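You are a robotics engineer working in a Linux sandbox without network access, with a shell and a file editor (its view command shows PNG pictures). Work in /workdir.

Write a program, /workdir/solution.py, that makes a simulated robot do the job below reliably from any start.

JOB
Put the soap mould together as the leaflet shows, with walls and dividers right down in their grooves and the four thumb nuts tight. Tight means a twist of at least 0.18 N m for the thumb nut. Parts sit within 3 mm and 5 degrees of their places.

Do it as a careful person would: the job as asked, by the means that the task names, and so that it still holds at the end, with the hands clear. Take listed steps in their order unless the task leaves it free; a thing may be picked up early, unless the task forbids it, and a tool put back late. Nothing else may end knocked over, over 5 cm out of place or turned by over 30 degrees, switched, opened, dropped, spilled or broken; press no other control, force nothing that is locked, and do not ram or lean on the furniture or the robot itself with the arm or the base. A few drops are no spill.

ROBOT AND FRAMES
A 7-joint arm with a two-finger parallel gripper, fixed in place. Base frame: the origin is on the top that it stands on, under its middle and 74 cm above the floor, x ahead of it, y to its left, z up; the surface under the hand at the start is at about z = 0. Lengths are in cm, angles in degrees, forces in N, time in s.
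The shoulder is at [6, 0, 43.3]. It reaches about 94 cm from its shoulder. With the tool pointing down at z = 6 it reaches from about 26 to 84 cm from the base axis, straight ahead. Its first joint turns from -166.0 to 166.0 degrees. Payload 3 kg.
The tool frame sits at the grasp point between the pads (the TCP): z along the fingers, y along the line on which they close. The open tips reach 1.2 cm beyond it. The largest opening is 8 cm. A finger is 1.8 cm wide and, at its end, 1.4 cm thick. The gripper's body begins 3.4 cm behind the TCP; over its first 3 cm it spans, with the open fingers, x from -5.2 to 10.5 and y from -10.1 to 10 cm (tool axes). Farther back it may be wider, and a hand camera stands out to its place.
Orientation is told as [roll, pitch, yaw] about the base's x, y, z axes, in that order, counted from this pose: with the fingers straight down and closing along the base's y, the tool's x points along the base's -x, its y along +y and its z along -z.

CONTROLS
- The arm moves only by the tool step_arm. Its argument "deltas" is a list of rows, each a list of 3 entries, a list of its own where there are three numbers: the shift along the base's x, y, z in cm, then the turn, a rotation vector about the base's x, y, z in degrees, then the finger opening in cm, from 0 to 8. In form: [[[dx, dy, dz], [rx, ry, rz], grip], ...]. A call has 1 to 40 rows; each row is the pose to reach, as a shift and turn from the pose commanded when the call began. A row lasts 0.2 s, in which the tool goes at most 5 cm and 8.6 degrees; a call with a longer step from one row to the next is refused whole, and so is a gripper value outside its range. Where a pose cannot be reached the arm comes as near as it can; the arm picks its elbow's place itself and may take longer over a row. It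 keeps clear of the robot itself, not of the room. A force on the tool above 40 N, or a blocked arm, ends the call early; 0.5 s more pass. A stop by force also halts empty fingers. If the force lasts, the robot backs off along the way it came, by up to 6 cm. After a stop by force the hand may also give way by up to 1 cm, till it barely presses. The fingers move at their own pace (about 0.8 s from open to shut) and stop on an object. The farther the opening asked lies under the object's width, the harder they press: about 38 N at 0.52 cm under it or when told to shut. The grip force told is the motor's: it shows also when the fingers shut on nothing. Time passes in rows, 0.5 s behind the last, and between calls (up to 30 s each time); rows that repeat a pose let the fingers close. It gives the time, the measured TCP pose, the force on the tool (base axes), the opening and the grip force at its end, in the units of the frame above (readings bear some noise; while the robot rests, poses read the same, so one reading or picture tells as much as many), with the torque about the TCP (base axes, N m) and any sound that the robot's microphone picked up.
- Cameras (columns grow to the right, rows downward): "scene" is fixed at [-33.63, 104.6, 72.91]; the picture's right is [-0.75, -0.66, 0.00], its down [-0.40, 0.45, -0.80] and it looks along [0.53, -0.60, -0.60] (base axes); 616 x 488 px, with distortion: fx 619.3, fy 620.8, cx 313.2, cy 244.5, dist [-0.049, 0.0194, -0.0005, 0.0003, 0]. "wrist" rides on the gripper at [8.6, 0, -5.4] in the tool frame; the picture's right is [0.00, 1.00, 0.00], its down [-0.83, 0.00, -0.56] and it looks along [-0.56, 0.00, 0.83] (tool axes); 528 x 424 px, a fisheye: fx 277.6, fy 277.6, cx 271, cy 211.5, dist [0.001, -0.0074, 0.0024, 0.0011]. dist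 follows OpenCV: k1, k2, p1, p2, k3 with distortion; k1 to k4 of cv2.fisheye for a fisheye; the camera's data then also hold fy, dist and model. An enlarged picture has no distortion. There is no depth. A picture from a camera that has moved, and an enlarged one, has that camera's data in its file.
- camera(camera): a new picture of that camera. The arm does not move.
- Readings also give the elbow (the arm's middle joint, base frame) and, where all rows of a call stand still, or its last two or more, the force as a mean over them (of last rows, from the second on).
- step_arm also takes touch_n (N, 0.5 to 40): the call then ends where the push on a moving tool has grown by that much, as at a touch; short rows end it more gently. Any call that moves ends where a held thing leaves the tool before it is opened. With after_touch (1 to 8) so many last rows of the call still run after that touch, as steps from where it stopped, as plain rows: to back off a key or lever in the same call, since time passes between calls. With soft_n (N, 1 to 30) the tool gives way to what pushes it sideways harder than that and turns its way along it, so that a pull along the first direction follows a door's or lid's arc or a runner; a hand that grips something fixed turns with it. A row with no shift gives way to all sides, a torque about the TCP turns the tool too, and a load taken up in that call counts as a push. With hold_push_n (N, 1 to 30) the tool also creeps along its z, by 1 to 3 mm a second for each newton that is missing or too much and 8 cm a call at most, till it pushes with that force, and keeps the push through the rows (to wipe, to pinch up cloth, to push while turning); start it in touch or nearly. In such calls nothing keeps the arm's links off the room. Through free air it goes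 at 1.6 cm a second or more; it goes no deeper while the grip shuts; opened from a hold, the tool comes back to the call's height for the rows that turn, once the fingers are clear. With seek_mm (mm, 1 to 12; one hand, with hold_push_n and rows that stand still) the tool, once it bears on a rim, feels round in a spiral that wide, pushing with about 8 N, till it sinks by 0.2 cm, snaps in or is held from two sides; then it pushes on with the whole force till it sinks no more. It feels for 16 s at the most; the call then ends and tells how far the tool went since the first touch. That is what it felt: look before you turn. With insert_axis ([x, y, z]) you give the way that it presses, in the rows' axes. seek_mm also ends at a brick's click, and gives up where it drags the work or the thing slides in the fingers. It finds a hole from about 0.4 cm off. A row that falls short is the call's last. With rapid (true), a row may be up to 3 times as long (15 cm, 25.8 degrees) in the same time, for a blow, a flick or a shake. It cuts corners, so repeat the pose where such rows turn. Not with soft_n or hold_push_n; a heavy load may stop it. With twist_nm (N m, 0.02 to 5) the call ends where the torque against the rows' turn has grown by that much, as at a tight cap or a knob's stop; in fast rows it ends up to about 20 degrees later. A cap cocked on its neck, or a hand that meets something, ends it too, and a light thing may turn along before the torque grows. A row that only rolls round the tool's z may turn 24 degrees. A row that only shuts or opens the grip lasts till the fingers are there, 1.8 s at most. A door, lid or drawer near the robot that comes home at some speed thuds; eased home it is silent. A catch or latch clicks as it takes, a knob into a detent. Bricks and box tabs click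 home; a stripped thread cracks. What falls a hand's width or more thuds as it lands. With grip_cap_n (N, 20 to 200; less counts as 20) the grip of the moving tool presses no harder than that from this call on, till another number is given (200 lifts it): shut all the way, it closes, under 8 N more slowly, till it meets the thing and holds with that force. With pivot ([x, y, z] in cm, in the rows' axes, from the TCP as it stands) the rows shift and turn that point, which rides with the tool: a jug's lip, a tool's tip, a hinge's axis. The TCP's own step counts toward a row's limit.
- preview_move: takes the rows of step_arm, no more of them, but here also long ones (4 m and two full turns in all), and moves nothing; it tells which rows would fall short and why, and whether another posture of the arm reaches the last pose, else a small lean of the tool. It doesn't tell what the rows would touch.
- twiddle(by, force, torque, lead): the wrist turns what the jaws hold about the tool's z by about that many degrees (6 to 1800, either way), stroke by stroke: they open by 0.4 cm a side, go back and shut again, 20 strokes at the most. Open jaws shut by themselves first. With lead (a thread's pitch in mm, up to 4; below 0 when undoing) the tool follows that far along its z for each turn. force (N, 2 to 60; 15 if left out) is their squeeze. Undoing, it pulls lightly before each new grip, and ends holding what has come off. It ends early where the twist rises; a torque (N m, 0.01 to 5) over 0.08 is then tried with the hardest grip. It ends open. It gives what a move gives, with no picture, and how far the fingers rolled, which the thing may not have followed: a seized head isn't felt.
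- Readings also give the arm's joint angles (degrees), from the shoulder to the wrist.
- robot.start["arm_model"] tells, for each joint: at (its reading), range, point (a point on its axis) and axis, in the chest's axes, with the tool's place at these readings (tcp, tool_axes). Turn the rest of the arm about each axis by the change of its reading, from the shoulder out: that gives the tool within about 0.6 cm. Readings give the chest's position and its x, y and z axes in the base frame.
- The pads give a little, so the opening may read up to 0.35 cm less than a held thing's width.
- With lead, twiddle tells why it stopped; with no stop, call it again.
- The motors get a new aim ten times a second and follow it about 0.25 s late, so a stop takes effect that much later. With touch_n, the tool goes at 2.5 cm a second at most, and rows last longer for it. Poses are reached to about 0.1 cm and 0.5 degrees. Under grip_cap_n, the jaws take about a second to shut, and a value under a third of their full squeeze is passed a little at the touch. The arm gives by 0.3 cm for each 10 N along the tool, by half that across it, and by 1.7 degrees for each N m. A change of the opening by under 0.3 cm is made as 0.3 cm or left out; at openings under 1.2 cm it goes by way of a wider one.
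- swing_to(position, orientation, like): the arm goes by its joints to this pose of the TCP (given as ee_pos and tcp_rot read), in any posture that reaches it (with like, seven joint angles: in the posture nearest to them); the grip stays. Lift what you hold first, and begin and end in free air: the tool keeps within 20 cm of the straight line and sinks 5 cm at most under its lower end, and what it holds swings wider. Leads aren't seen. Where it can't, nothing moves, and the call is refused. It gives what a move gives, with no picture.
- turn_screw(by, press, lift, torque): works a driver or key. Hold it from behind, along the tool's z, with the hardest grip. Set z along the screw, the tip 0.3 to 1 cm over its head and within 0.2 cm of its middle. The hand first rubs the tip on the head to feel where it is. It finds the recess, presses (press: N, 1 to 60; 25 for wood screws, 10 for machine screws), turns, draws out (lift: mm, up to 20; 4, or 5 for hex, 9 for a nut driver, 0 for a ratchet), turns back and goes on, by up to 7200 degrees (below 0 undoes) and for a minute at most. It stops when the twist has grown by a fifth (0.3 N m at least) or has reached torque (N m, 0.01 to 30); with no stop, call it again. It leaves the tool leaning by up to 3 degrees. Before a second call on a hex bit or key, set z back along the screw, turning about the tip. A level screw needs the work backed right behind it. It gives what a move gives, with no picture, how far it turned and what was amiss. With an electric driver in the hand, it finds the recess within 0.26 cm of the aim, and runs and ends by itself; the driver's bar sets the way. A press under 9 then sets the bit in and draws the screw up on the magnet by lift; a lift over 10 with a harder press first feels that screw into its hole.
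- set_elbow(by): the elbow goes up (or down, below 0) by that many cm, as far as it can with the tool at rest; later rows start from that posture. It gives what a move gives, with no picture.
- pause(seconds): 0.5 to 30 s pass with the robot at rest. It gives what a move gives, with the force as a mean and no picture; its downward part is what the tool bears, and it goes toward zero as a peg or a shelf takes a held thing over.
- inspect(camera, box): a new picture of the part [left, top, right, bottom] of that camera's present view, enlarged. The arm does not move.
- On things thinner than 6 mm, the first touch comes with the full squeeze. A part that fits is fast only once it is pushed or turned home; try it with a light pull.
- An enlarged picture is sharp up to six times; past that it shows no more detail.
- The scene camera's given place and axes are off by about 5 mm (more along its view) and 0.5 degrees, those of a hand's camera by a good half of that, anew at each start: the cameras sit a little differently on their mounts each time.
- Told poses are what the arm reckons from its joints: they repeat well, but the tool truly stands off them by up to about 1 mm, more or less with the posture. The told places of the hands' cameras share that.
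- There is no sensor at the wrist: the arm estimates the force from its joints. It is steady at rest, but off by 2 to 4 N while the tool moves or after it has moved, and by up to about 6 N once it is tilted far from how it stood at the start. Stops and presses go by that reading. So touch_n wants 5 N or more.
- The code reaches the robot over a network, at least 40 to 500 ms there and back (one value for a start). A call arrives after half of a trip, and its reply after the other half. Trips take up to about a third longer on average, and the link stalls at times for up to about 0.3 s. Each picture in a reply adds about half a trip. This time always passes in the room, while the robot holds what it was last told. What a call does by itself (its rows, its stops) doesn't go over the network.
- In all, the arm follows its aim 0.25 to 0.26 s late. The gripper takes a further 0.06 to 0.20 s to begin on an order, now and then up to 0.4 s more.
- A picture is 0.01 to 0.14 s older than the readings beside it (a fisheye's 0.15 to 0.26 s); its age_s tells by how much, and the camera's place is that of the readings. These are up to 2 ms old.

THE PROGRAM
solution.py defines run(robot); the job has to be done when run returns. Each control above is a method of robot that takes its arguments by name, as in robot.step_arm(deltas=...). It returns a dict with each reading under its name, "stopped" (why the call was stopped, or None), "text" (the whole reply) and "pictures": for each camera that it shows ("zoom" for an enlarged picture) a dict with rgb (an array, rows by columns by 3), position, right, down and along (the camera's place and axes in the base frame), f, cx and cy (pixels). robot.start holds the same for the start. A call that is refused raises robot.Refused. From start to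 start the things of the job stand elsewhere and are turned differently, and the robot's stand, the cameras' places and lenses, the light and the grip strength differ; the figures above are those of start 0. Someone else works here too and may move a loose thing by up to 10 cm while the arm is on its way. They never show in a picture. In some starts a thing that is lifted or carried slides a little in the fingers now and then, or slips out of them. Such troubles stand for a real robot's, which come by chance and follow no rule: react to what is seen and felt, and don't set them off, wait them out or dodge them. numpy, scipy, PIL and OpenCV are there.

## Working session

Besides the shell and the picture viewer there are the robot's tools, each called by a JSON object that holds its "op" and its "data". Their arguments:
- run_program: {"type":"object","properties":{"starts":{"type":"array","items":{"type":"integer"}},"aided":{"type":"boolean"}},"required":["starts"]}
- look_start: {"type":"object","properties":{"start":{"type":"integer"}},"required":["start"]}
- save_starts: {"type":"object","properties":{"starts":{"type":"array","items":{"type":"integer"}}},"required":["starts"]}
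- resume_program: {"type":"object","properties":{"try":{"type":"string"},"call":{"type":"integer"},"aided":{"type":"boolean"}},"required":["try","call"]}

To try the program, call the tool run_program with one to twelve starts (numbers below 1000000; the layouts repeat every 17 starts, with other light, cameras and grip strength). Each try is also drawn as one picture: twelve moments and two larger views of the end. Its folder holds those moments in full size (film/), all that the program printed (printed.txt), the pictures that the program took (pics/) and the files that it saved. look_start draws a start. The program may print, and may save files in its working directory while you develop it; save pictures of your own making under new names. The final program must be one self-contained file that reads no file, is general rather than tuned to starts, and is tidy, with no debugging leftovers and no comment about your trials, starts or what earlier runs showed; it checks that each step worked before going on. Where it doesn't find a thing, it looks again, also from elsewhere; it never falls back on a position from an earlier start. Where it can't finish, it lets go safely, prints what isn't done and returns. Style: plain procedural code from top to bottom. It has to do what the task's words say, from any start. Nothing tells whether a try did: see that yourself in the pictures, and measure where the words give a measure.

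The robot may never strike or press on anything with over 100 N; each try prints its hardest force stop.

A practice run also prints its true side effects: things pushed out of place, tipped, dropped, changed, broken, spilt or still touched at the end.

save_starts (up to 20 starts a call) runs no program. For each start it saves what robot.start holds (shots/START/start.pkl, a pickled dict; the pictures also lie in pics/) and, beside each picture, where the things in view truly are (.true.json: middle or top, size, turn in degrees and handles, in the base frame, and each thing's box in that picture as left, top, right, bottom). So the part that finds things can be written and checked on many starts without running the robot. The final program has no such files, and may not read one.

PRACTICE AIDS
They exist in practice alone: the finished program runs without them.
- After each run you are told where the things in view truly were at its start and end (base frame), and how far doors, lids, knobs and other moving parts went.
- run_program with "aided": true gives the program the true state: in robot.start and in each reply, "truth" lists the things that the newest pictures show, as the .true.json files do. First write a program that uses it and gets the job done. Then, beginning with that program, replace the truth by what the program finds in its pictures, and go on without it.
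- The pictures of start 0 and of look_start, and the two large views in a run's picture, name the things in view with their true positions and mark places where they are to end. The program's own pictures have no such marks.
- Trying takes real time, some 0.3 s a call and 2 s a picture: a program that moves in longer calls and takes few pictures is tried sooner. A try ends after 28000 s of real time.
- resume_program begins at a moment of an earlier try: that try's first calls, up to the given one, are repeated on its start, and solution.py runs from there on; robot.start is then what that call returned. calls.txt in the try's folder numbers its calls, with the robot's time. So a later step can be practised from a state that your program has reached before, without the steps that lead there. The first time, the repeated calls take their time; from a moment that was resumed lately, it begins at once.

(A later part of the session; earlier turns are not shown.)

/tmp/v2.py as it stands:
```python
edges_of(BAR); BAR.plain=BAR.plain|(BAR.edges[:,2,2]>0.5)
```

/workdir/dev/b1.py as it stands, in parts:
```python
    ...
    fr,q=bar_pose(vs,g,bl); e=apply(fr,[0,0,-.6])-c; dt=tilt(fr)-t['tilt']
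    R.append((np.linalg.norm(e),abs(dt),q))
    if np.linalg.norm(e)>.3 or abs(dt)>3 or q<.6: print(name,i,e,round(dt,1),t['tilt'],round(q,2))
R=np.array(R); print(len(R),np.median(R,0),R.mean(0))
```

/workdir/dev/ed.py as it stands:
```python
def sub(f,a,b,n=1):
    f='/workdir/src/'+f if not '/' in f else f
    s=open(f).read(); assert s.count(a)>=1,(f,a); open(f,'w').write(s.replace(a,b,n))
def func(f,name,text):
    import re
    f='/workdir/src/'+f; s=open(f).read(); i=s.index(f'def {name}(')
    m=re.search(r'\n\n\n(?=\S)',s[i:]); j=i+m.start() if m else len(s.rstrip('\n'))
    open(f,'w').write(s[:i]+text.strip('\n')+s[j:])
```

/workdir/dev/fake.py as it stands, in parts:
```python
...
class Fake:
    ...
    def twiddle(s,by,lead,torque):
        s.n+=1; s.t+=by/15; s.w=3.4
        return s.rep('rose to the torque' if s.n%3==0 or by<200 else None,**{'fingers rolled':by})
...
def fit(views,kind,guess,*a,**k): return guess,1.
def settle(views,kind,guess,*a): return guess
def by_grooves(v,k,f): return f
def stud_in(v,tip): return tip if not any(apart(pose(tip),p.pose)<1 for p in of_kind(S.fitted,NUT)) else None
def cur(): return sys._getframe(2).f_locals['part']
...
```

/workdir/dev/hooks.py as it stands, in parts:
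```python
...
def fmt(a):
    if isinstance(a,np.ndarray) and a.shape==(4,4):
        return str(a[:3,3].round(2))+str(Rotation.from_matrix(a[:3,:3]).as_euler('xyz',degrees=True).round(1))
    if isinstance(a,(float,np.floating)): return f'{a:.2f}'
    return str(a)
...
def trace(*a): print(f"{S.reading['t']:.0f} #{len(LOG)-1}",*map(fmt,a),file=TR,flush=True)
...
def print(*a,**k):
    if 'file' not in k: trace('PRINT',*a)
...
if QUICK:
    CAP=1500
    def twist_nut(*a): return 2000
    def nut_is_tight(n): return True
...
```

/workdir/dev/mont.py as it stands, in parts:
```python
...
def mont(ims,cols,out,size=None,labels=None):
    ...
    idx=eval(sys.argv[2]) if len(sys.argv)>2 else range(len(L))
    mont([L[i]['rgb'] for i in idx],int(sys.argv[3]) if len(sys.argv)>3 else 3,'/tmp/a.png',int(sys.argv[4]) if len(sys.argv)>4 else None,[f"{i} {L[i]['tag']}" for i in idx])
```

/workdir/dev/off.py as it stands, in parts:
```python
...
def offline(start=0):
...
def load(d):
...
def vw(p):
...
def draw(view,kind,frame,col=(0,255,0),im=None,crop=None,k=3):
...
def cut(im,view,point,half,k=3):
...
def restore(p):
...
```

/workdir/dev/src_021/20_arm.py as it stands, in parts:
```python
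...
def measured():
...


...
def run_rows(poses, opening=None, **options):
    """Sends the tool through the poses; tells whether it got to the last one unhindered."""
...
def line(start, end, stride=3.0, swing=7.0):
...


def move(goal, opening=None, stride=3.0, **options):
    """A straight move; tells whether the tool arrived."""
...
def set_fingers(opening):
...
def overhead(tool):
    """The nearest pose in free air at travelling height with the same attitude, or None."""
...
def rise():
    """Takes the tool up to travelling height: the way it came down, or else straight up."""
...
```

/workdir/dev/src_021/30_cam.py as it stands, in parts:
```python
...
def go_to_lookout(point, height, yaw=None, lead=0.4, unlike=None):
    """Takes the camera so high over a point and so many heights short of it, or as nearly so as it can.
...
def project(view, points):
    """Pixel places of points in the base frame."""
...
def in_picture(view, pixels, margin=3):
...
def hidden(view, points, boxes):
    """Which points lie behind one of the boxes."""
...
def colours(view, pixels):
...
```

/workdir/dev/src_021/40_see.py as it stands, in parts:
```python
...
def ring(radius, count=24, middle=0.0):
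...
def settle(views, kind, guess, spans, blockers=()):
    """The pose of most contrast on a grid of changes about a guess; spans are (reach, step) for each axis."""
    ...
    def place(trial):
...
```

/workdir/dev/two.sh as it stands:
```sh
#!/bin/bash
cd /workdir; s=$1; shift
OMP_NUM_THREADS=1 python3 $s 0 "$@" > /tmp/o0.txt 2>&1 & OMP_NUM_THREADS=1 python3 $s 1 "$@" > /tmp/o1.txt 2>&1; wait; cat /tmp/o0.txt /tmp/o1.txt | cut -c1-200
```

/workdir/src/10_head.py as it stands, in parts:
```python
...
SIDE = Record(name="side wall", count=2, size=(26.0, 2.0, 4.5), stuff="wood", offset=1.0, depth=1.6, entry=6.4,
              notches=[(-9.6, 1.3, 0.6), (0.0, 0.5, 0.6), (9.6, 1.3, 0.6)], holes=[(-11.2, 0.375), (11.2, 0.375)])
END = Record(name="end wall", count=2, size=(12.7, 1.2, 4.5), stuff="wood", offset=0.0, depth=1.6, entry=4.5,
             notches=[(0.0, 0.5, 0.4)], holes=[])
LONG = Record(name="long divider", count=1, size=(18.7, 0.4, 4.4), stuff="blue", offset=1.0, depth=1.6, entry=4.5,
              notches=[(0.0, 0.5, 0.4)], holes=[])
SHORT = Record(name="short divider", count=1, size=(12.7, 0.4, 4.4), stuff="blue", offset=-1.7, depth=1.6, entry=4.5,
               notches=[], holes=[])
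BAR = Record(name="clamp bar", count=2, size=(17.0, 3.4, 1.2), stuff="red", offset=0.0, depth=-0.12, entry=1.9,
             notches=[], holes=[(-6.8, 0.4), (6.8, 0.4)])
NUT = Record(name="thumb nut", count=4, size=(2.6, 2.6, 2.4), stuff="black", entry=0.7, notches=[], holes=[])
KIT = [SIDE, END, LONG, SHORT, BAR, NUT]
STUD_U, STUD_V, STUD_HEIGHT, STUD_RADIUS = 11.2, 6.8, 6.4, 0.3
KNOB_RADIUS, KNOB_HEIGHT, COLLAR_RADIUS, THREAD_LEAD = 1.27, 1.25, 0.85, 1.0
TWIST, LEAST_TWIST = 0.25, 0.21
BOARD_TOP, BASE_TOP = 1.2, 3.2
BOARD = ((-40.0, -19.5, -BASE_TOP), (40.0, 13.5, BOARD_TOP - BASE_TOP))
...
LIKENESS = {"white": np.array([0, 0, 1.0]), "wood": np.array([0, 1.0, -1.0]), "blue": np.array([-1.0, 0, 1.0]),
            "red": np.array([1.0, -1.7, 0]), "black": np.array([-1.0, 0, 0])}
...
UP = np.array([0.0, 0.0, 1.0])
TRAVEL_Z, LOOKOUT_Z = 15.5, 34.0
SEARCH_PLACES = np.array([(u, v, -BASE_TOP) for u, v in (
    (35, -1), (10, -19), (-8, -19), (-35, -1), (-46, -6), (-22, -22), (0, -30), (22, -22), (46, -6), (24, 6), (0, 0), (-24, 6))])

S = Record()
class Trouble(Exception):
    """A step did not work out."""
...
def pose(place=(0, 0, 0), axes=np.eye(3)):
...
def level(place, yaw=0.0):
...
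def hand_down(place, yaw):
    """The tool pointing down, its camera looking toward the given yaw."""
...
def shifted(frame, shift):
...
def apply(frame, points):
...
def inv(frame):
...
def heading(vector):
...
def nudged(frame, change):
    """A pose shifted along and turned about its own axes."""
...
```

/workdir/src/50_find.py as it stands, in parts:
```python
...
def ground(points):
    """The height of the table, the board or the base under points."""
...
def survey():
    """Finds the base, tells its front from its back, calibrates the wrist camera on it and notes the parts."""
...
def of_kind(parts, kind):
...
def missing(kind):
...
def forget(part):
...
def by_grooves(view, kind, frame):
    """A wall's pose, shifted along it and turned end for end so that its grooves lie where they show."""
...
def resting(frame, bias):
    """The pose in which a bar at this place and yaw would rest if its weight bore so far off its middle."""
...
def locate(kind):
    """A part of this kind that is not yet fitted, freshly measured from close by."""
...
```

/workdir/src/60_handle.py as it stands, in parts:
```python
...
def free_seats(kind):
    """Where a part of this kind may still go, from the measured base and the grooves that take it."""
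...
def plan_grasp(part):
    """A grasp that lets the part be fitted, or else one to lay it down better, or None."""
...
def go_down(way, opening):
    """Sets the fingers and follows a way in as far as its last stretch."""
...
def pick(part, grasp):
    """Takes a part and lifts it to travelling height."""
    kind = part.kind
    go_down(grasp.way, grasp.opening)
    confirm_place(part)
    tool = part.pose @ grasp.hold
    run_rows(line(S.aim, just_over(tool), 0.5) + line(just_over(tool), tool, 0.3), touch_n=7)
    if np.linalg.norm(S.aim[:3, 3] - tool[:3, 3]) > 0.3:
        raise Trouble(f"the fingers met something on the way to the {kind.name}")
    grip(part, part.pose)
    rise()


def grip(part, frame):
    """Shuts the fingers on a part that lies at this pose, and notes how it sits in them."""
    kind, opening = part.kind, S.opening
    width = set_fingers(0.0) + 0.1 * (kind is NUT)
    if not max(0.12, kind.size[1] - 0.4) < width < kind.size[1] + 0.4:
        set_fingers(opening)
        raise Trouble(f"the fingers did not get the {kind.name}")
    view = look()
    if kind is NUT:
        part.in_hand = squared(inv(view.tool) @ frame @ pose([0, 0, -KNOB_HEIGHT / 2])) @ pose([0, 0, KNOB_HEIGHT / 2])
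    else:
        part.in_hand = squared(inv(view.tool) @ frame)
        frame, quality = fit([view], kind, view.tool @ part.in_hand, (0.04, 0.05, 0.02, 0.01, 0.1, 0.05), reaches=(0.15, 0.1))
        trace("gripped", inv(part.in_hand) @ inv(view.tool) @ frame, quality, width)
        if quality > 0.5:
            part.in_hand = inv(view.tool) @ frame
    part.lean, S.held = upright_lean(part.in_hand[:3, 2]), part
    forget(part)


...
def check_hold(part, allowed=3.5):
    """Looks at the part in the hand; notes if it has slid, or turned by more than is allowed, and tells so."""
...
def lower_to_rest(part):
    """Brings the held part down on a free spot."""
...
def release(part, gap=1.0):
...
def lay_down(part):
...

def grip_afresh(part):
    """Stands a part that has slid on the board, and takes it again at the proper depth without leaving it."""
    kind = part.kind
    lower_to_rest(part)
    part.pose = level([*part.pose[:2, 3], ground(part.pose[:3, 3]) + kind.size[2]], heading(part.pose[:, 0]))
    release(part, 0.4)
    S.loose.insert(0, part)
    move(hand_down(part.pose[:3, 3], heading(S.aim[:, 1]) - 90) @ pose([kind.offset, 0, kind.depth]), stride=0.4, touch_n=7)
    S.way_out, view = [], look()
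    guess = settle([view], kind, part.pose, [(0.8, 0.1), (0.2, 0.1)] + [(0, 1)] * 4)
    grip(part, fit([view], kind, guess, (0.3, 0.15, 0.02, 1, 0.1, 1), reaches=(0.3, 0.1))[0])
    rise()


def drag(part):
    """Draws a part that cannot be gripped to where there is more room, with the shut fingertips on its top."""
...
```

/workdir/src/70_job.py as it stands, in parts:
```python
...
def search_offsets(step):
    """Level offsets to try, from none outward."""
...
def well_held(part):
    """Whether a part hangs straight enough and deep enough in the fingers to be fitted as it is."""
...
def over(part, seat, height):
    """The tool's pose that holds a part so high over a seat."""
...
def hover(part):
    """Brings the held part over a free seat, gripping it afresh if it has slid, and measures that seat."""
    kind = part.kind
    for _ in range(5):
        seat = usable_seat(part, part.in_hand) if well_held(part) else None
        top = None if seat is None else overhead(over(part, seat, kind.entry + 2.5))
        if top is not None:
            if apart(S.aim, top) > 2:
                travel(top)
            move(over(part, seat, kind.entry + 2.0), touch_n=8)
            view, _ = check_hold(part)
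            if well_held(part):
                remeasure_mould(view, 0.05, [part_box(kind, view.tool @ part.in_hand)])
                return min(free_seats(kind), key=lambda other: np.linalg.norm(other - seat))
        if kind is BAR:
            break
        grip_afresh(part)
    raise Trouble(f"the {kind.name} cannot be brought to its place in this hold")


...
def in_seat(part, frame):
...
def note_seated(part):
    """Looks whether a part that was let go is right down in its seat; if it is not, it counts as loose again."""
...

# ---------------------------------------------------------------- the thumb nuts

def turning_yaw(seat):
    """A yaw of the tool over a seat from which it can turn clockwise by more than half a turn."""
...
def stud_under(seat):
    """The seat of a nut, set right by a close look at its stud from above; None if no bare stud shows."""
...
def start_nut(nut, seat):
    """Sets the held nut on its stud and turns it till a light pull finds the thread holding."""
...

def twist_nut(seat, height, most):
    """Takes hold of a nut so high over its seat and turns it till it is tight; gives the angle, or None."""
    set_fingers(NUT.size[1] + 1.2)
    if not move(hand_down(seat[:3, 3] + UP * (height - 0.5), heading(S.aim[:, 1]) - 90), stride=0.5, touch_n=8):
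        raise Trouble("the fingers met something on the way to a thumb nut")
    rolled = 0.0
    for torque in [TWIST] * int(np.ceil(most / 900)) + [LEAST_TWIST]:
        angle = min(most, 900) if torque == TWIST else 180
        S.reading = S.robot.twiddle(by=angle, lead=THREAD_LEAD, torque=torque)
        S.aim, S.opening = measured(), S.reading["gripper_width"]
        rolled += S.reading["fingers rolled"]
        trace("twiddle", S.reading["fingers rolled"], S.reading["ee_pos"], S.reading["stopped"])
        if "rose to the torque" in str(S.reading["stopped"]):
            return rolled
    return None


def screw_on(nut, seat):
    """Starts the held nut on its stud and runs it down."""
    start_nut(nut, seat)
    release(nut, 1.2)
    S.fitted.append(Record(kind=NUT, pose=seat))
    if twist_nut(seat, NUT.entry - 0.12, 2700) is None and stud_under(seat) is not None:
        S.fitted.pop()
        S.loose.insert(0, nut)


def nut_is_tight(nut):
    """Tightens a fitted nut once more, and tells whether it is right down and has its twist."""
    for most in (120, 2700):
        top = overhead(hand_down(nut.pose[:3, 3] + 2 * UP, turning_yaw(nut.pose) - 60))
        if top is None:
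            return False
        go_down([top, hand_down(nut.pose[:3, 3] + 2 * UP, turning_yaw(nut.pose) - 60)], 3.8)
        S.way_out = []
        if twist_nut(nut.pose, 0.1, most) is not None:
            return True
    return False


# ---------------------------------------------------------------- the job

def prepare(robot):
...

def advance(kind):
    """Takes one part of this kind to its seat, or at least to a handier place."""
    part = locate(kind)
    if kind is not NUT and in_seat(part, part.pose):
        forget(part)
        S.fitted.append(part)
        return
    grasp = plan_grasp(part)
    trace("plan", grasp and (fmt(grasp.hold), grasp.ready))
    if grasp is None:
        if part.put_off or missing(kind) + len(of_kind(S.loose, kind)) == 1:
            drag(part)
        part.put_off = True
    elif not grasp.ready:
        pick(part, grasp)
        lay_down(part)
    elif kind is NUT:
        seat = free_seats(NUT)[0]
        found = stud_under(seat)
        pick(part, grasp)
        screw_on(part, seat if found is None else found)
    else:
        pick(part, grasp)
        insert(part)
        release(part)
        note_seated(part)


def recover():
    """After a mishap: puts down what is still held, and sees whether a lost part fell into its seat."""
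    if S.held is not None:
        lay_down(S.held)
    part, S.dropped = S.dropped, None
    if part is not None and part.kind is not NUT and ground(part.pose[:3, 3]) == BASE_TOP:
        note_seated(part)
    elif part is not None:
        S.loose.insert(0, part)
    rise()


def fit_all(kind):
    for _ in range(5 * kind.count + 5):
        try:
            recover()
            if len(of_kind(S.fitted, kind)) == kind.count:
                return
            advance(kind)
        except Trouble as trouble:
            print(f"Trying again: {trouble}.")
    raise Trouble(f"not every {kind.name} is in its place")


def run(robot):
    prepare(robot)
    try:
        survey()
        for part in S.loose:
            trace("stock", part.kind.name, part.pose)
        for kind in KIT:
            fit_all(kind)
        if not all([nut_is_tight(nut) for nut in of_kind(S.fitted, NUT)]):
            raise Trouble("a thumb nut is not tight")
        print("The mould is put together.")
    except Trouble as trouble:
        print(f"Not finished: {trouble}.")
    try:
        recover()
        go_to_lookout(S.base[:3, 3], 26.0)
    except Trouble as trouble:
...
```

```bash
cd /workdir; cat > /tmp/ne.py <<'E'
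def by_near_end(view, kind, frame):
    """A part's pose, shifted along it so that the outline of its end under the camera lies where it shows."""
    (length, width, height), lens = kind.size, apply(inv(frame), view.pose[:3, 3])
    sense, shifts = np.sign(lens[0]), np.arange(-1.3, 1.3, 0.02)
    ends = np.array([[(sense * length / 2 + shift, share * width, -height * (length / 2 + sense * shift < abs(lens[0])))
                      for share in (-0.25, 0, 0.25)] for shift in shifts])
    step = 0.012 * sense * (lens[2] - ends[..., 2:]) * [1, 0, 0]
    inner, outer = [sum(colours(view, project(view, apply(frame, ends + sign * far * step))) for far in (0.5, 1, 1.5)) / 3
                    for sign in (-1, 1)]
    weights = LIKENESS[kind.stuff]
    fall = (inner @ weights / (inner.mean(-1) + 12) - outer @ weights / (outer.mean(-1) + 12)).mean(1)
    return frame @ pose([shifts[fall.argmax()], 0, 0]), fall.max()
E
cat > dev/g1.py <<'E'
exec(open('/workdir/dev/off.py').read())
offline(0); K={k.name:k for k in KIT}
if len(sys.argv)>2: exec(open(sys.argv[2]).read())
k=int(sys.argv[1]); rng=np.random.default_rng(k); R={}
for d in sorted(glob.glob('/workdir/runs/02[012]_*'))[k::2]:
    L=load(d.split('/')[-1]); S.mounts=[]
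    for p in L[:9]: vw(p)
    for i,p in enumerate(L[:-1]):
        h=L[i+1]['state']['held']
        if p['tag']=='grip' and h and L[i+1]['tag']=='check_hold' and L[i-1]['tag']=='confirm_place':
            kind=K[h[0]]; restore(p); v=vw(p); tr=v.tool@h[1]
            if kind is SIDE: continue
            g=nudged(tr,(rng.uniform(-.8,.8),0,0,0,0,0))
            g,s=by_near_end(v,kind,g); sg=np.sign(apply(inv(tr),v.pose[:3,3])[0])
            fr,q=fit([v],kind,g,(0.04,0.05,0.02,0.01,0.1,0.05),reaches=(0.15,0.1))
            e=(inv(tr)@fr)[0,3]*sg; R.setdefault(kind.name,[]).append((e,(inv(tr)@g)[0,3]*sg,s))
            if abs(e)>.1 and kind is not END: print(d[-11:],i,kind.name,round(e,2),round(q,2),round(s,2))
for n,r in R.items(): print(n,len(r),np.median(r,0),np.std(r,0),np.min(r,0))
E
dev/two.sh dev/g1.py /tmp/ne.py
```

```text
020_start18 46 short divider -0.38 0.84 0.73
020_start23 42 long divider -0.26 0.72 0.93
020_start32 85 short divider -0.39 0.87 0.76
020_start32 261 clamp bar -1.06 0.8 0.16
021_start34 39 long divider -0.11 0.88 0.7
021_start34 46 short divider -0.49 0.87 0.72
021_start43 64 short divider -0.21 0.83 0.78
021_start46 64 clamp bar -0.11 0.82 0.21
021_start52 50 short divider -0.57 0.87 0.7
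/022_start0 64 clamp bar -0.15 0.86 0.45
/022_start0 74 clamp bar -0.51 0.75 0.3
022_start11 47 long divider -0.13 0.85 1.16
022_start11 54 short divider -0.28 0.78 0.8
022_start13 104 short divider -0.23 0.84 0.81
/022_start3 41 long divider -0.12 0.87 0.7
end wall 35 [-0.02 -0.08  0.23] [0.07 0.07 0.04] [-0.22 -0.25  0.16]
long divider 17 [-0.    0.03  0.79] [0.08 0.1  0.24] [-0.26 -0.29  0.43]
short divider 15 [-0.08 -0.12  0.72] [0.2  0.21 0.11] [-0.57 -0.58  0.59]
clamp bar 30 [0.   0.   0.46] [0.21 0.21 0.21] [-1.06 -1.04  0.16]
020_start22 50 short divider -0.21 0.84 0.78
020_start24 103 clamp bar -0.46 0.59 0.0
020_start24 121 clamp bar -0.11 0.76 0.63
020_start27 46 short divider -0.32 0.77 0.74
020_start31 128 short divider -0.29 0.87 0.8
020_start31 145 clamp bar -0.89 0.66 0.2
020_start33 121 clamp bar -0.44 0.86 0.46
021_start36 52 short divider -0.11 0.89 0.8
021_start40 47 long divider -0.18 0.91 0.93
021_start45 46 short divider -0.42 0.75 0.71
021_start47 48 short divider -0.44 0.77 0.75
021_start50 69 clamp bar -0.1 0.9 0.24
021_start57 46 long divider 0.13 0.92 1.1
021_start57 56 short divider -0.26 0.73 0.79
/022_start2 55 long divider -0.24 0.81 0.64
/022_start2 66 short divider -0.56 0.83 0.6
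/022_start7 41 long divider -0.16 0.96 1.24
/022_start7 50 short divider -0.18 0.8 0.8
end wall 33 [-0.03 -0.08  0.22] [0.24 0.23 0.06] [-0.92 -0.92  0.02]
long divider 14 [-0.    0.03  0.95] [0.1  0.11 0.22] [-0.24 -0.26  0.64]
short divider 15 [-0.18 -0.2   0.75] [0.19 0.2  0.05] [-0.56 -0.56  0.6 ]
clamp bar 28 [0.   0.01 0.57] [0.2  0.19 0.24] [-0.89 -0.85  0.  ]
```

```bash
cd /workdir; cat > /tmp/a.py <<'E'
exec(open('/workdir/dev/off.py').read())
ims=[];K={k.name:k for k in KIT}
offline(0)
for d,i in (('020_start18',46),('021_start34',46),('021_start52',50),('020_start23',42),('022_start0',74),('020_start31',145),('022_start2',66),('021_start40',47)):
    L=load(d); S.mounts=[]
    for p in L[:9]: vw(p)
    p=L[i]; restore(p); v=vw(p); h=L[i+1]['state']['held']; kind=K[h[0]]; tr=v.tool@h[1]
    sg=np.sign(apply(inv(tr),v.pose[:3,3])[0]); print(apply(inv(tr),v.pose[:3,3]))
    ims.append(cut(draw(v,kind,tr),v,apply(tr,[sg*kind.size[0]/2,0,0]),250))
mont(ims,4,'/tmp/a.png',450)
E
python3 /tmp/a.py
```

```text
[-6.75  0.12  3.72]
[-6.94  0.1   3.95]
[-6.9  -0.21  4.04]
[-9.68 -0.01  4.  ]
[-10.19   0.05   4.31]
[-11.6    0.08   3.86]
[-6.93  0.04  3.83]
[-9.67 -0.24  4.08]
```

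View /tmp/a.png

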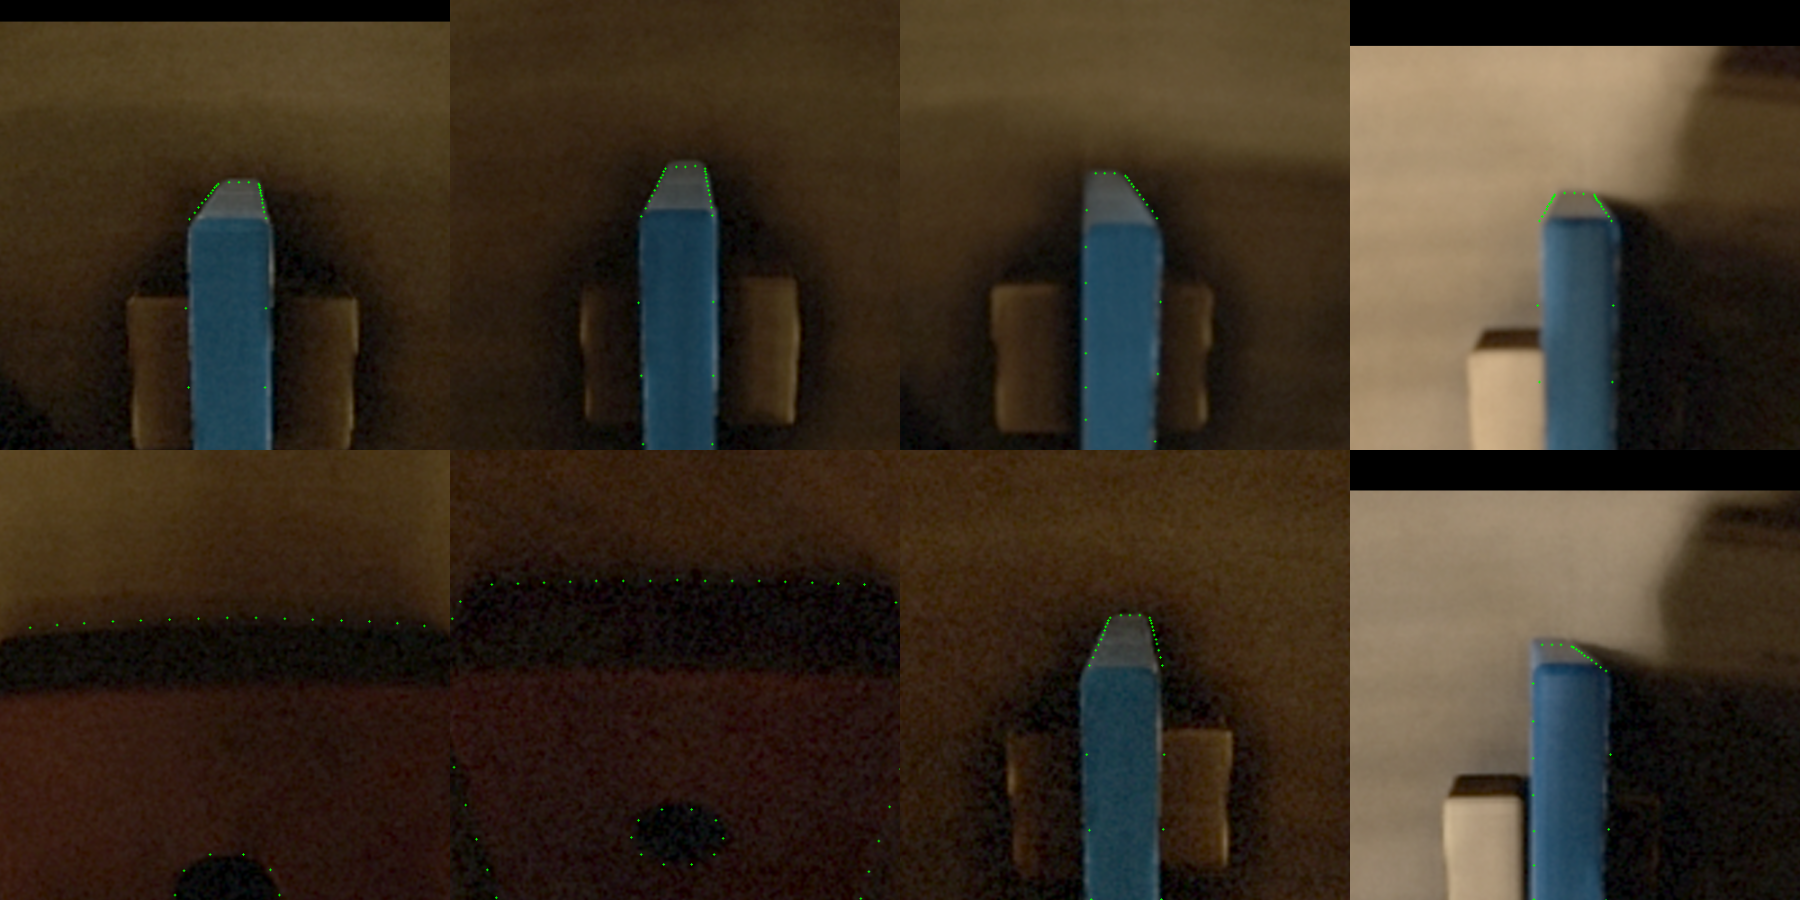

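```bash
cd /workdir; cat > /tmp/ne.py <<'E'
def by_near_end(view, kind, frame):
    """A part's pose, shifted along it so that the edges of its end under the camera lie where they show."""
    (length, width, height), lens = kind.size, apply(inv(frame), view.pose[:3, 3])
    sense, shifts = np.sign(lens[0]), np.arange(-1.3, 1.3, 0.02)
    reach, falls = length / 2 + sense * shifts, []
    for depth in (0, height):
        edge = np.array([[(sense * far, share * width, -depth) for share in (-0.15, 0, 0.15)] for far in reach])
        step = np.array([0.008 * sense * (lens[2] + depth), 0, 0])
        falls.append(sum(-np.sign(far) * colours(view, project(view, apply(frame, edge + far * step)))
                         for far in (-2, -1, 1, 2)).mean(1) @ LIKENESS[kind.stuff])
    face = (abs(lens[0]) - reach) * (1 / lens[2] - 1 / (lens[2] + height))
    total = falls[0] + falls[1] * np.clip(face / 0.015 - 0.7, 0, 1)
    return frame @ pose([shifts[total.argmax()], 0, 0]), total.max()
E
dev/two.sh dev/g1.py /tmp/ne.py
```

```text
020_start25 61 clamp bar 0.15 0.85 20.92
020_start25 79 clamp bar 0.45 0.71 25.93
020_start32 261 clamp bar -0.75 0.77 6.23
021_start34 58 clamp bar 0.27 0.75 25.83
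021_start34 66 clamp bar 0.19 0.82 20.94
021_start37 69 clamp bar 0.22 0.77 32.96
021_start43 72 clamp bar 0.19 0.85 57.19
/022_start0 64 clamp bar 0.28 0.8 25.09
/022_start0 74 clamp bar -0.51 0.79 9.74
end wall 35 [-0.   -0.01 28.54] [ 0.18  0.18 17.24] [-0.28 -0.3  11.71]
long divider 17 [ 0.01  0.04 78.48] [ 0.02  0.03 25.16] [-0.02 -0.02 34.22]
short divider 15 [ 0.01  0.05 76.33] [ 0.02  0.02 18.12] [-0.01  0.02 50.65]
clamp bar 30 [ 0.    0.02 23.01] [ 0.21  0.21 30.1 ] [-0.75 -0.74  6.23]
020_start20 94 clamp bar 0.4 0.7 46.91
020_start22 87 clamp bar 0.19 0.83 179.38
020_start24 103 clamp bar -0.5 0.56 0.13
020_start27 66 clamp bar 0.23 0.88 148.11
020_start31 145 clamp bar -0.9 0.65 11.57
020_start33 121 clamp bar -0.44 0.86 23.54
021_start57 46 long divider 0.13 0.92 103.54
/022_start7 41 long divider -0.16 0.96 100.01
/022_start7 58 clamp bar 1.56 0.49 -0.01
end wall 33 [ 0.   -0.01 24.49] [ 0.37  0.38 18.97] [-0.25 -0.26 13.55]
long divider 14 [ 0.01  0.05 84.92] [ 0.06  0.07 23.96] [-0.16 -0.18 58.91]
short divider 15 [ 0.01  0.04 91.75] [ 0.02  0.02 18.25] [-0.04 -0.   50.27]
clamp bar 28 [ 0.01  0.03 26.78] [ 0.38  0.37 49.02] [-0.9  -0.89 -0.01]
```

```bash
cd /workdir; cat > /tmp/v4.py <<'E'
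def hole_darkness(views, frames):
    """For each of several poses of a bar, how much darker than their surroundings its holes show."""
    spots = np.array([[(x, y, 0) for x, y in ring(share * radius, 8, place)] for place, radius in BAR.holes for share in (0.6, 1.6)])
    places, total = np.array([apply(frame, spots.reshape(-1, 3)) for frame in frames]), 0
    for view in views:
        pixels = project(view, places)
        shown = (in_picture(view, pixels) & ~hidden(view, places, view.hand)).reshape(-1, 2, 16).all(2)
        shade = np.sort(np.log(colours(view, pixels)[..., 0] + 5).reshape(-1, 2, 2, 8))
        total += (np.clip(shade[:, :, 1, :4].mean(2) - shade[:, :, 0, 4:].mean(2), -0.2, 1.0) * shown).sum(1)
    return total
def by_holes(views, frame):
    frames = [frame @ pose([x, y, 0]) for x in np.arange(-1.2, 1.21, 0.08) for y in np.arange(-0.56, 0.57, 0.08)]
    return frames[hole_darkness(views, frames).argmax()]
def bar_pose(views, guess, blockers):
    guess = settle(views, BAR, guess, [(2.4, 0.4), (1.2, 0.3), (0.8, 0.8), (0, 1), (0, 1), (4, 2)], blockers)
    results = []
    for bias in (0, -0.8, 0.8):
        frame, _ = fit(views, BAR, resting(guess, bias * S.base[:3, 0]), (0.6, 0.5, 0.2, 3, 1, 2), blockers)
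        frame = by_holes(views, resting(frame, bias * S.base[:3, 0]))
        frame, quality = fit(views, BAR, resting(frame, bias * S.base[:3, 0]), (0.15, 0.15, 0.04, 1, 0.4, 1), blockers, (0.25, 0.12, 0.1))
        results.append((quality + 0.12, frame, quality))
    for roll, pitch in ((0, 0), (0, 7), (0, -7), (20, 0), (-20, 0)):
        frame, quality = fit(views, BAR, nudged(guess, (0, 0, 0, roll, pitch, 0)), (0.6, 0.5, 0.6, 8, 4, 2), blockers)
        results.append((quality, frame, quality))
    dark=hole_darkness(views,[r[1] for r in results])
    i=np.argmax([r[0] for r in results]+0.12*dark); global DK; DK=dark[i]
    return results[i][1:]
E
sed -i 's/round(q,2))$/round(q,2),round(globals().get("DK",0),2))/; s/R.append((np.linalg.norm(e),abs(dt),q))/R.append((np.linalg.norm(e),abs(dt),q,globals().get("DK",0)))/; s/R.mean(0))/R.mean(0),R.min(0))/' dev/b1.py; dev/two.sh dev/b1.py /tmp/v4.py; cat /tmp/v4.py /tmp/v2.py > /tmp/v5.py; echo; dev/two.sh dev/b1.py /tmp/v5.py
```

```text
021_start43 77 [-0.12  0.45 -0.01] 0.2 0 0.43 1.34
021_start47 61 [-0.14  0.28 -0.1 ] 1.9 14 0.43 0.63
/022_start0 61 [ 0.2   0.18 -0.54] -4.9 6 0.55 2.16
64 [0.09 0.45 0.8  3.88] [0.11 0.64 0.78 3.64] [0.02 0.02 0.43 0.63]
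021_start34 63 [0.26 0.02 0.03] -0.5 6 0.52 1.59
/022_start7 69 [-0.18 -0.02 -0.07] 0.2 0 0.53 2.53
64 [0.08 0.39 0.77 3.86] [0.09 0.43 0.77 3.57] [0.02 0.01 0.52 1.59]

021_start40 63 [ 0.08 -0.02 -0.  ] 0.2 0 0.53 4.0
/022_start0 61 [ 0.12  0.15 -0.51] -3.9 6 0.6 2.24
64 [0.09 0.78 0.79 3.87] [0.1  0.85 0.79 3.72] [0.03 0.03 0.53 2.24]
021_start34 63 [-0.11 -0.11  0.01] -0.2 6 0.5 1.82
021_start57 61 [-0.    0.07  0.01] 1.1 0 0.56 3.98
64 [0.09 0.74 0.8  3.87] [0.09 0.75 0.79 3.58] [0.03 0.01 0.5  1.82]
```

```bash
cd /workdir; cat > /tmp/e.py <<'E'
exec(open('/workdir/dev/ed.py').read())
func('50_find.py','bar_pose','''
def hole_darkness(views, frames):
    """For each of several poses of a bar, how much darker than their surroundings its holes show."""
    spots = [(x, y, 0) for place, radius in BAR.holes for share in (0.6, 1.6) for x, y in ring(share * radius, 8, place)]
    places, total = np.array([apply(frame, spots) for frame in frames]), 0
    for view in views:
        pixels = project(view, places)
        shown = (in_picture(view, pixels) & ~hidden(view, places, view.hand)).reshape(-1, 2, 16).all(2)
        shade = np.sort(np.log(colours(view, pixels)[..., 0] + 5).reshape(-1, 2, 2, 8))
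        total += (np.clip(shade[:, :, 1, :4].mean(2) - shade[:, :, 0, 4:].mean(2), -0.2, 1.0) * shown).sum(1)
    return total


def by_holes(views, frame):
    """A bar's pose, shifted in its plane so that its holes lie where they show."""
    frames = [frame @ pose([x, y, 0]) for x in np.arange(-1.2, 1.21, 0.08) for y in np.arange(-0.56, 0.57, 0.08)]
    return frames[hole_darkness(views, frames).argmax()]


def bar_pose(views, guess, blockers):
    """The pose of a bar near a guess: one in which it can rest, unless another fits the views clearly better."""
    guess = settle(views, BAR, guess, [(2.4, 0.4), (1.2, 0.3), (0.8, 0.8), (0, 1), (0, 1), (4, 2)], blockers)
    at_rest, free = [], []
    for bias in np.outer((0, -0.8, 0.8), S.base[:3, 0]):
        frame, _ = fit(views, BAR, resting(guess, bias), (0.6, 0.5, 0.2, 3, 1, 2), blockers)
        frame = resting(by_holes(views, resting(frame, bias)), bias)
        at_rest.append(fit(views, BAR, frame, (0.15, 0.15, 0.04, 1, 0.4, 1), blockers, (0.25, 0.12, 0.1)))
    for roll, pitch in ((0, 0), (0, 7), (0, -7), (20, 0), (-20, 0)):
        free.append(fit(views, BAR, nudged(guess, (0, 0, 0, roll, pitch, 0)), (0.6, 0.5, 0.6, 8, 4, 2), blockers))
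    frames, qualities = zip(*at_rest, *free)
    darkness = hole_darkness(views, frames)
    best = np.argmax(qualities + 0.12 * darkness + 0.12 * (np.arange(len(frames)) < len(at_rest)))
    return frames[best], qualities[best] + 0.06 * (darkness[best] - 2.5)
''')
sub('60_handle.py','''def grip(part, frame):''','''def by_near_end(view, kind, frame):
    """A divider's pose, shifted along it so that the edges of its end under the camera lie where they show."""
    (length, width, height), lens = kind.size, apply(inv(frame), view.pose[:3, 3])
    sense, shifts = np.sign(lens[0]), np.arange(-1.3, 1.3, 0.02)
    reach, falls = length / 2 + sense * shifts, []
    for depth in (0, height):
        edge = np.array([[(sense * far, share * width, -depth) for share in (-0.15, 0, 0.15)] for far in reach])
        step = np.array([0.008 * sense * (lens[2] + depth), 0, 0])
        falls.append(sum(-np.sign(far) * colours(view, project(view, apply(frame, edge + far * step)))
                         for far in (-2, -1, 1, 2)).mean(1) @ LIKENESS[kind.stuff])
    face = (abs(lens[0]) - reach) * (1 / lens[2] - 1 / (lens[2] + height))
    total = falls[0] + falls[1] * np.clip(face / 0.015 - 0.7, 0, 1)
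    return frame @ pose([shifts[total.argmax()] - 0.04 * sense, 0, 0])


def grip(part):''')
sub('60_handle.py','''    """Shuts the fingers on a part that lies at this pose, and notes how it sits in them."""
    kind, opening = part.kind, S.opening
''','''    """Shuts the fingers on a part, and notes how it sits in them."""
    kind, frame, opening = part.kind, part.pose, S.opening
''')
sub('60_handle.py','''        frame, quality = fit([view], kind, view.tool @ part.in_hand, (0.04, 0.05, 0.02, 0.01, 0.1, 0.05), reaches=(0.15, 0.1))
''','''        frame = view.tool @ part.in_hand
        if kind in DIVIDERS:
            frame = by_near_end(view, kind, frame)
        frame, quality = fit([view], kind, frame, (0.04, 0.05, 0.02, 0.01, 0.1, 0.05), reaches=(0.15, 0.1))
''')
sub('60_handle.py','''    grip(part, part.pose)
    rise()
''','''    grip(part)
    if kind is not NUT and ground(part.pose[:3, 3]) == BASE_TOP:
        ease_out(part)
    rise()


def ease_out(part):
    """Levels a part that rests askew on the mould while lifting it, so that it does not bind there."""
    length, _, height = part.kind.size
    middle = apply(part.pose, [0, 0, -height]) + UP * (height + length / 2 * abs(part.pose[2, 0]) + 0.3)
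    move(level(middle, heading(part.pose[:, 0])) @ inv(part.in_hand), stride=0.25)
    S.way_out = []
''')
func('60_handle.py','grip_afresh','''
def grip_afresh(part):
    """Stands a divider that has slid on the board, and takes it again at the proper depth without leaving it."""
    kind = part.kind
    lower_to_rest(part)
    part.pose = level([*part.pose[:2, 3], ground(part.pose[:3, 3]) + kind.size[2]], heading(part.pose[:, 0]))
    release(part, 0.4)
    S.loose.insert(0, part)
    hold = hand_down(part.pose[:3, 3], heading(S.aim[:, 1]) - 90) @ pose([kind.offset, 0, kind.depth])
    move(hold, stride=0.4, touch_n=7)
    S.way_out = []
    grip(part)
    rise()
''')
sub('10_head.py','KIT = [SIDE, END, LONG, SHORT, BAR, NUT]\n','KIT, DIVIDERS = [SIDE, END, LONG, SHORT, BAR, NUT], [LONG, SHORT]\n')
sub('10_head.py','TWIST, LEAST_TWIST = 0.25, 0.21\n','TWIST, LEAST_TWIST, LEAST_ROLL = 0.25, 0.21, 1300.0\n')
sub('10_head.py','TRAVEL_Z, LOOKOUT_Z = 15.5, 34.0\n','TRAVEL_Z, LOOKOUT_Z = 15.5, 34.0\nPATIENCE = 1000.0\n')
sub('70_job.py','''        if kind is BAR:
            break
''','''        if kind not in DIVIDERS:
            break
''')
func('70_job.py','insert','''
def lower_in(part, seat):
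    """Lowers the held part for as long as it gets on; tells how high its ends stay over the seat."""
    kind, height = part.kind, part.kind.entry + 0.4
    move(over(part, seat, height), stride=1.0)
    for _ in range(6):
        if height > kind.entry - 0.5:
            move(over(part, seat, kind.entry - 0.7), stride=0.1, touch_n=5)
        else:
            low = over(part, seat, min(height, 0.4))
            run_rows(line(S.aim, low, 0.4) + line(low, over(part, seat, -1.0), 0.1), touch_n=8)
        if abs(S.aim[2, 3] - over(part, seat, 0)[2, 3]) > 0.17:
            check_hold(part, 2.5)
        ends = apply(S.aim @ part.in_hand, [(x * kind.size[0], 0, 0) for x in (-0.5, 0.5)])[:, 2] - seat[2, 3]
        before, height = height, ends.max()
        trace("push", ends)
        if ends.mean() < 0.3 or height > min(before, kind.entry) - 0.1 or not well_held(part):
            break
    return ends


def insert(part):
    """Brings the held part into its seat, feeling for the way in."""
    check_hold(part)
    for number, offset in enumerate(search_offsets(0.08)):
        if number in (0, 1, 6, 14) or not well_held(part):
            seat = hover(part)
        ends = lower_in(part, seat @ pose(offset))
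        trace("tap", number, ends)
        if ends.mean() < 0.5 and ends.max() < 0.8:
            return
        move(shifted(S.aim, UP * (part.kind.entry + 0.5 - ends.min())), stride=1.0)
    raise Trouble(f"the {part.kind.name} does not go in")
''')
func('70_job.py','twist_nut','''
def twist_nut(nut, height, most):
    """Takes hold of a nut so high over its seat and turns it by up to an angle; tells whether it came tight."""
    set_fingers(NUT.size[1] + 1.2)
    if not move(hand_down(nut.pose[:3, 3] + UP * (height - 0.5), heading(S.aim[:, 1]) - 90), stride=0.5, touch_n=8):
        raise Trouble("the fingers met something on the way to a thumb nut")
    for angle, torque in [(min(most, 900), TWIST)] * int(np.ceil(most / 900)) + [(180, LEAST_TWIST)]:
        S.reading = S.robot.twiddle(by=angle, lead=THREAD_LEAD, torque=torque)
        S.aim, S.opening = measured(), S.reading["gripper_width"]
        nut.rolled += S.reading["fingers rolled"]
        trace("twiddle", S.reading["fingers rolled"], S.reading["ee_pos"], S.reading["stopped"])
        if "rose to the torque" in str(S.reading["stopped"]) and nut.rolled > LEAST_ROLL:
            return True
    return False
''')
func('70_job.py','screw_on','''
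def screw_on(nut, seat):
    """Starts the held nut on its stud and runs it down."""
    start_nut(nut, seat)
    release(nut, 1.2)
    nut.pose, nut.rolled = seat, 0.0
    S.fitted.append(nut)
    if not twist_nut(nut, NUT.entry - 0.12, 2700) and stud_under(seat) is not None:
        S.loose.insert(0, S.fitted.pop())
''')
func('70_job.py','nut_is_tight','''
def nut_is_tight(nut):
    """Tightens a fitted nut once more, and tells whether it is right down and has its twist."""
    low = hand_down(nut.pose[:3, 3] + 2 * UP, turning_yaw(nut.pose) - 60)
    for most in (120, 2700, 900):
        try:
            top = overhead(low)
            go_down([shifted(low, 4 * UP) if top is None else top, low], NUT.size[1] + 1.2)
            S.way_out = []
            if twist_nut(nut, 0.1, most):
                return True
        except (Trouble, S.robot.Refused) as trouble:
            print(f"Trying again: {trouble}.")
    return False
''')
func('70_job.py','advance','''
def advance(kind):
    """Takes one part of this kind to its seat, or at least to a handier place."""
    part = locate(kind)
    if kind is not NUT and in_seat(part, part.pose):
        forget(part)
        S.fitted.append(part)
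        return
    grasp = plan_grasp(part)
    trace("plan", grasp and (fmt(grasp.hold), grasp.ready))
    if grasp is None:
        if part.put_off or missing(kind) + len(of_kind(S.loose, kind)) == 1:
            drag(part)
        part.put_off = True
    elif kind is NUT and grasp.ready:
        seat = free_seats(NUT)[0]
        found = stud_under(seat)
        pick(part, grasp)
        screw_on(part, seat if found is None else found)
    else:
        pick(part, grasp)
        if grasp.ready or kind in DIVIDERS:
            put_in(part)
        else:
            lay_down(part)
''')
sub('70_job.py','''# ---------------------------------------------------------------- the thumb nuts''','''def put_in(part):
    insert(part)
    release(part)
    note_seated(part)


# ---------------------------------------------------------------- the thumb nuts''')
s=open('/workdir/src/70_job.py').read()
s=s[:s.index('def recover(')]+'''def recover():
    """After a mishap: sees to the part in the hand, or looks whether a lost one fell into its seat."""
    if S.held is not None and S.held.kind in DIVIDERS:
        grip_afresh(S.held)
        put_in(S.held)
    elif S.held is not None:
        lay_down(S.held)
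    part, S.dropped = S.dropped, None
    if part is not None and part.kind is not NUT and ground(part.pose[:3, 3]) == BASE_TOP:
        note_seated(part)
    elif part is not None:
        S.loose.insert(0, part)
    rise()


def fit_one(kind):
    """Keeps at it till one more part of this kind is in its place."""
    count, deadline = len(S.fitted), S.reading["t"] + PATIENCE
    for _ in range(25):
        try:
            recover()
            if len(S.fitted) == count:
                advance(kind)
        except (Trouble, S.robot.Refused) as trouble:
            print(f"Trying again: {trouble}.")
        if len(S.fitted) > count:
            return
        if S.reading["t"] > deadline:
            break
    raise Trouble(f"a {kind.name} and what comes after it are not in place")


def clear_hand():
    """Puts down what is still held, if need be right below, and takes the hand up and away."""
    try:
        if S.held is not None:
            lay_down(S.held)
    except Trouble:
        if S.held is not None:
            move(shifted(S.aim, -UP * S.aim[2, 3]), stride=0.4, touch_n=6)
            release(S.held)
    rise()
    go_to_lookout(S.base[:3, 3], 26.0)


def run(robot):
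    prepare(robot)
    try:
        survey()
        for kind in KIT:
            for _ in range(kind.count):
                fit_one(kind)
        if not all([nut_is_tight(nut) for nut in of_kind(S.fitted, NUT)]):
            raise Trouble("a thumb nut is not tight")
        print("The mould is put together.")
    except (Trouble, robot.Refused) as trouble:
        print(f"Not finished: {trouble}.")
    try:
        clear_hand()
    except (Trouble, robot.Refused) as trouble:
        print(f"The hand is not clear: {trouble}.")
'''
open('/workdir/src/70_job.py','w').write(s)
sub('/workdir/dev/hooks_base.py','def twist_nut(*a): return 2000','def twist_nut(*a): return True')
sub('/workdir/dev/hooks_base.py','    CAP=1500\n','    CAP=1400\n')
sub('/workdir/dev/fake.py','def by_grooves(v,k,f): return f','def by_grooves(v,k,f): return f\nby_near_end=by_grooves')
E
python3 /tmp/e.py; cp dev/hooks_base.py dev/hooks.py; ./mk.sh; python3 -m pyflakes solution.py 2>&1 | head; dev/fk.sh
```

```text
1804 solution.py
python3.13: No module named pyflakes

== 1  L  robot 1475 cpu 21 
== 3  L  L  robot 1501 cpu 26 
== 6  L  L  robot 1505 cpu 24 
== 8  L  L  robot 1502 cpu 25 
== 0  L  robot 1467 cpu 15 
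== 2  L  robot 1463 cpu 19 
== 4  L  L  robot 1501 cpu 28 
== 5  L  L  robot 1512 cpu 33 
== 7  L  robot 1467 cpu 24 
== 14  L  L  L  L  robot 1585 cpu 31 
== 10  L  L  L  robot 1544 cpu 29 
== 15  L  L  robot 1505 cpu 26 
== 13  L  robot 1462 cpu 19 
== 9  L  robot 1464 cpu 23 
== 11  L  robot 1462 cpu 21 
== 12  robot 1421 cpu 18 
== 16  L  L  robot 1506 cpu 26 
```

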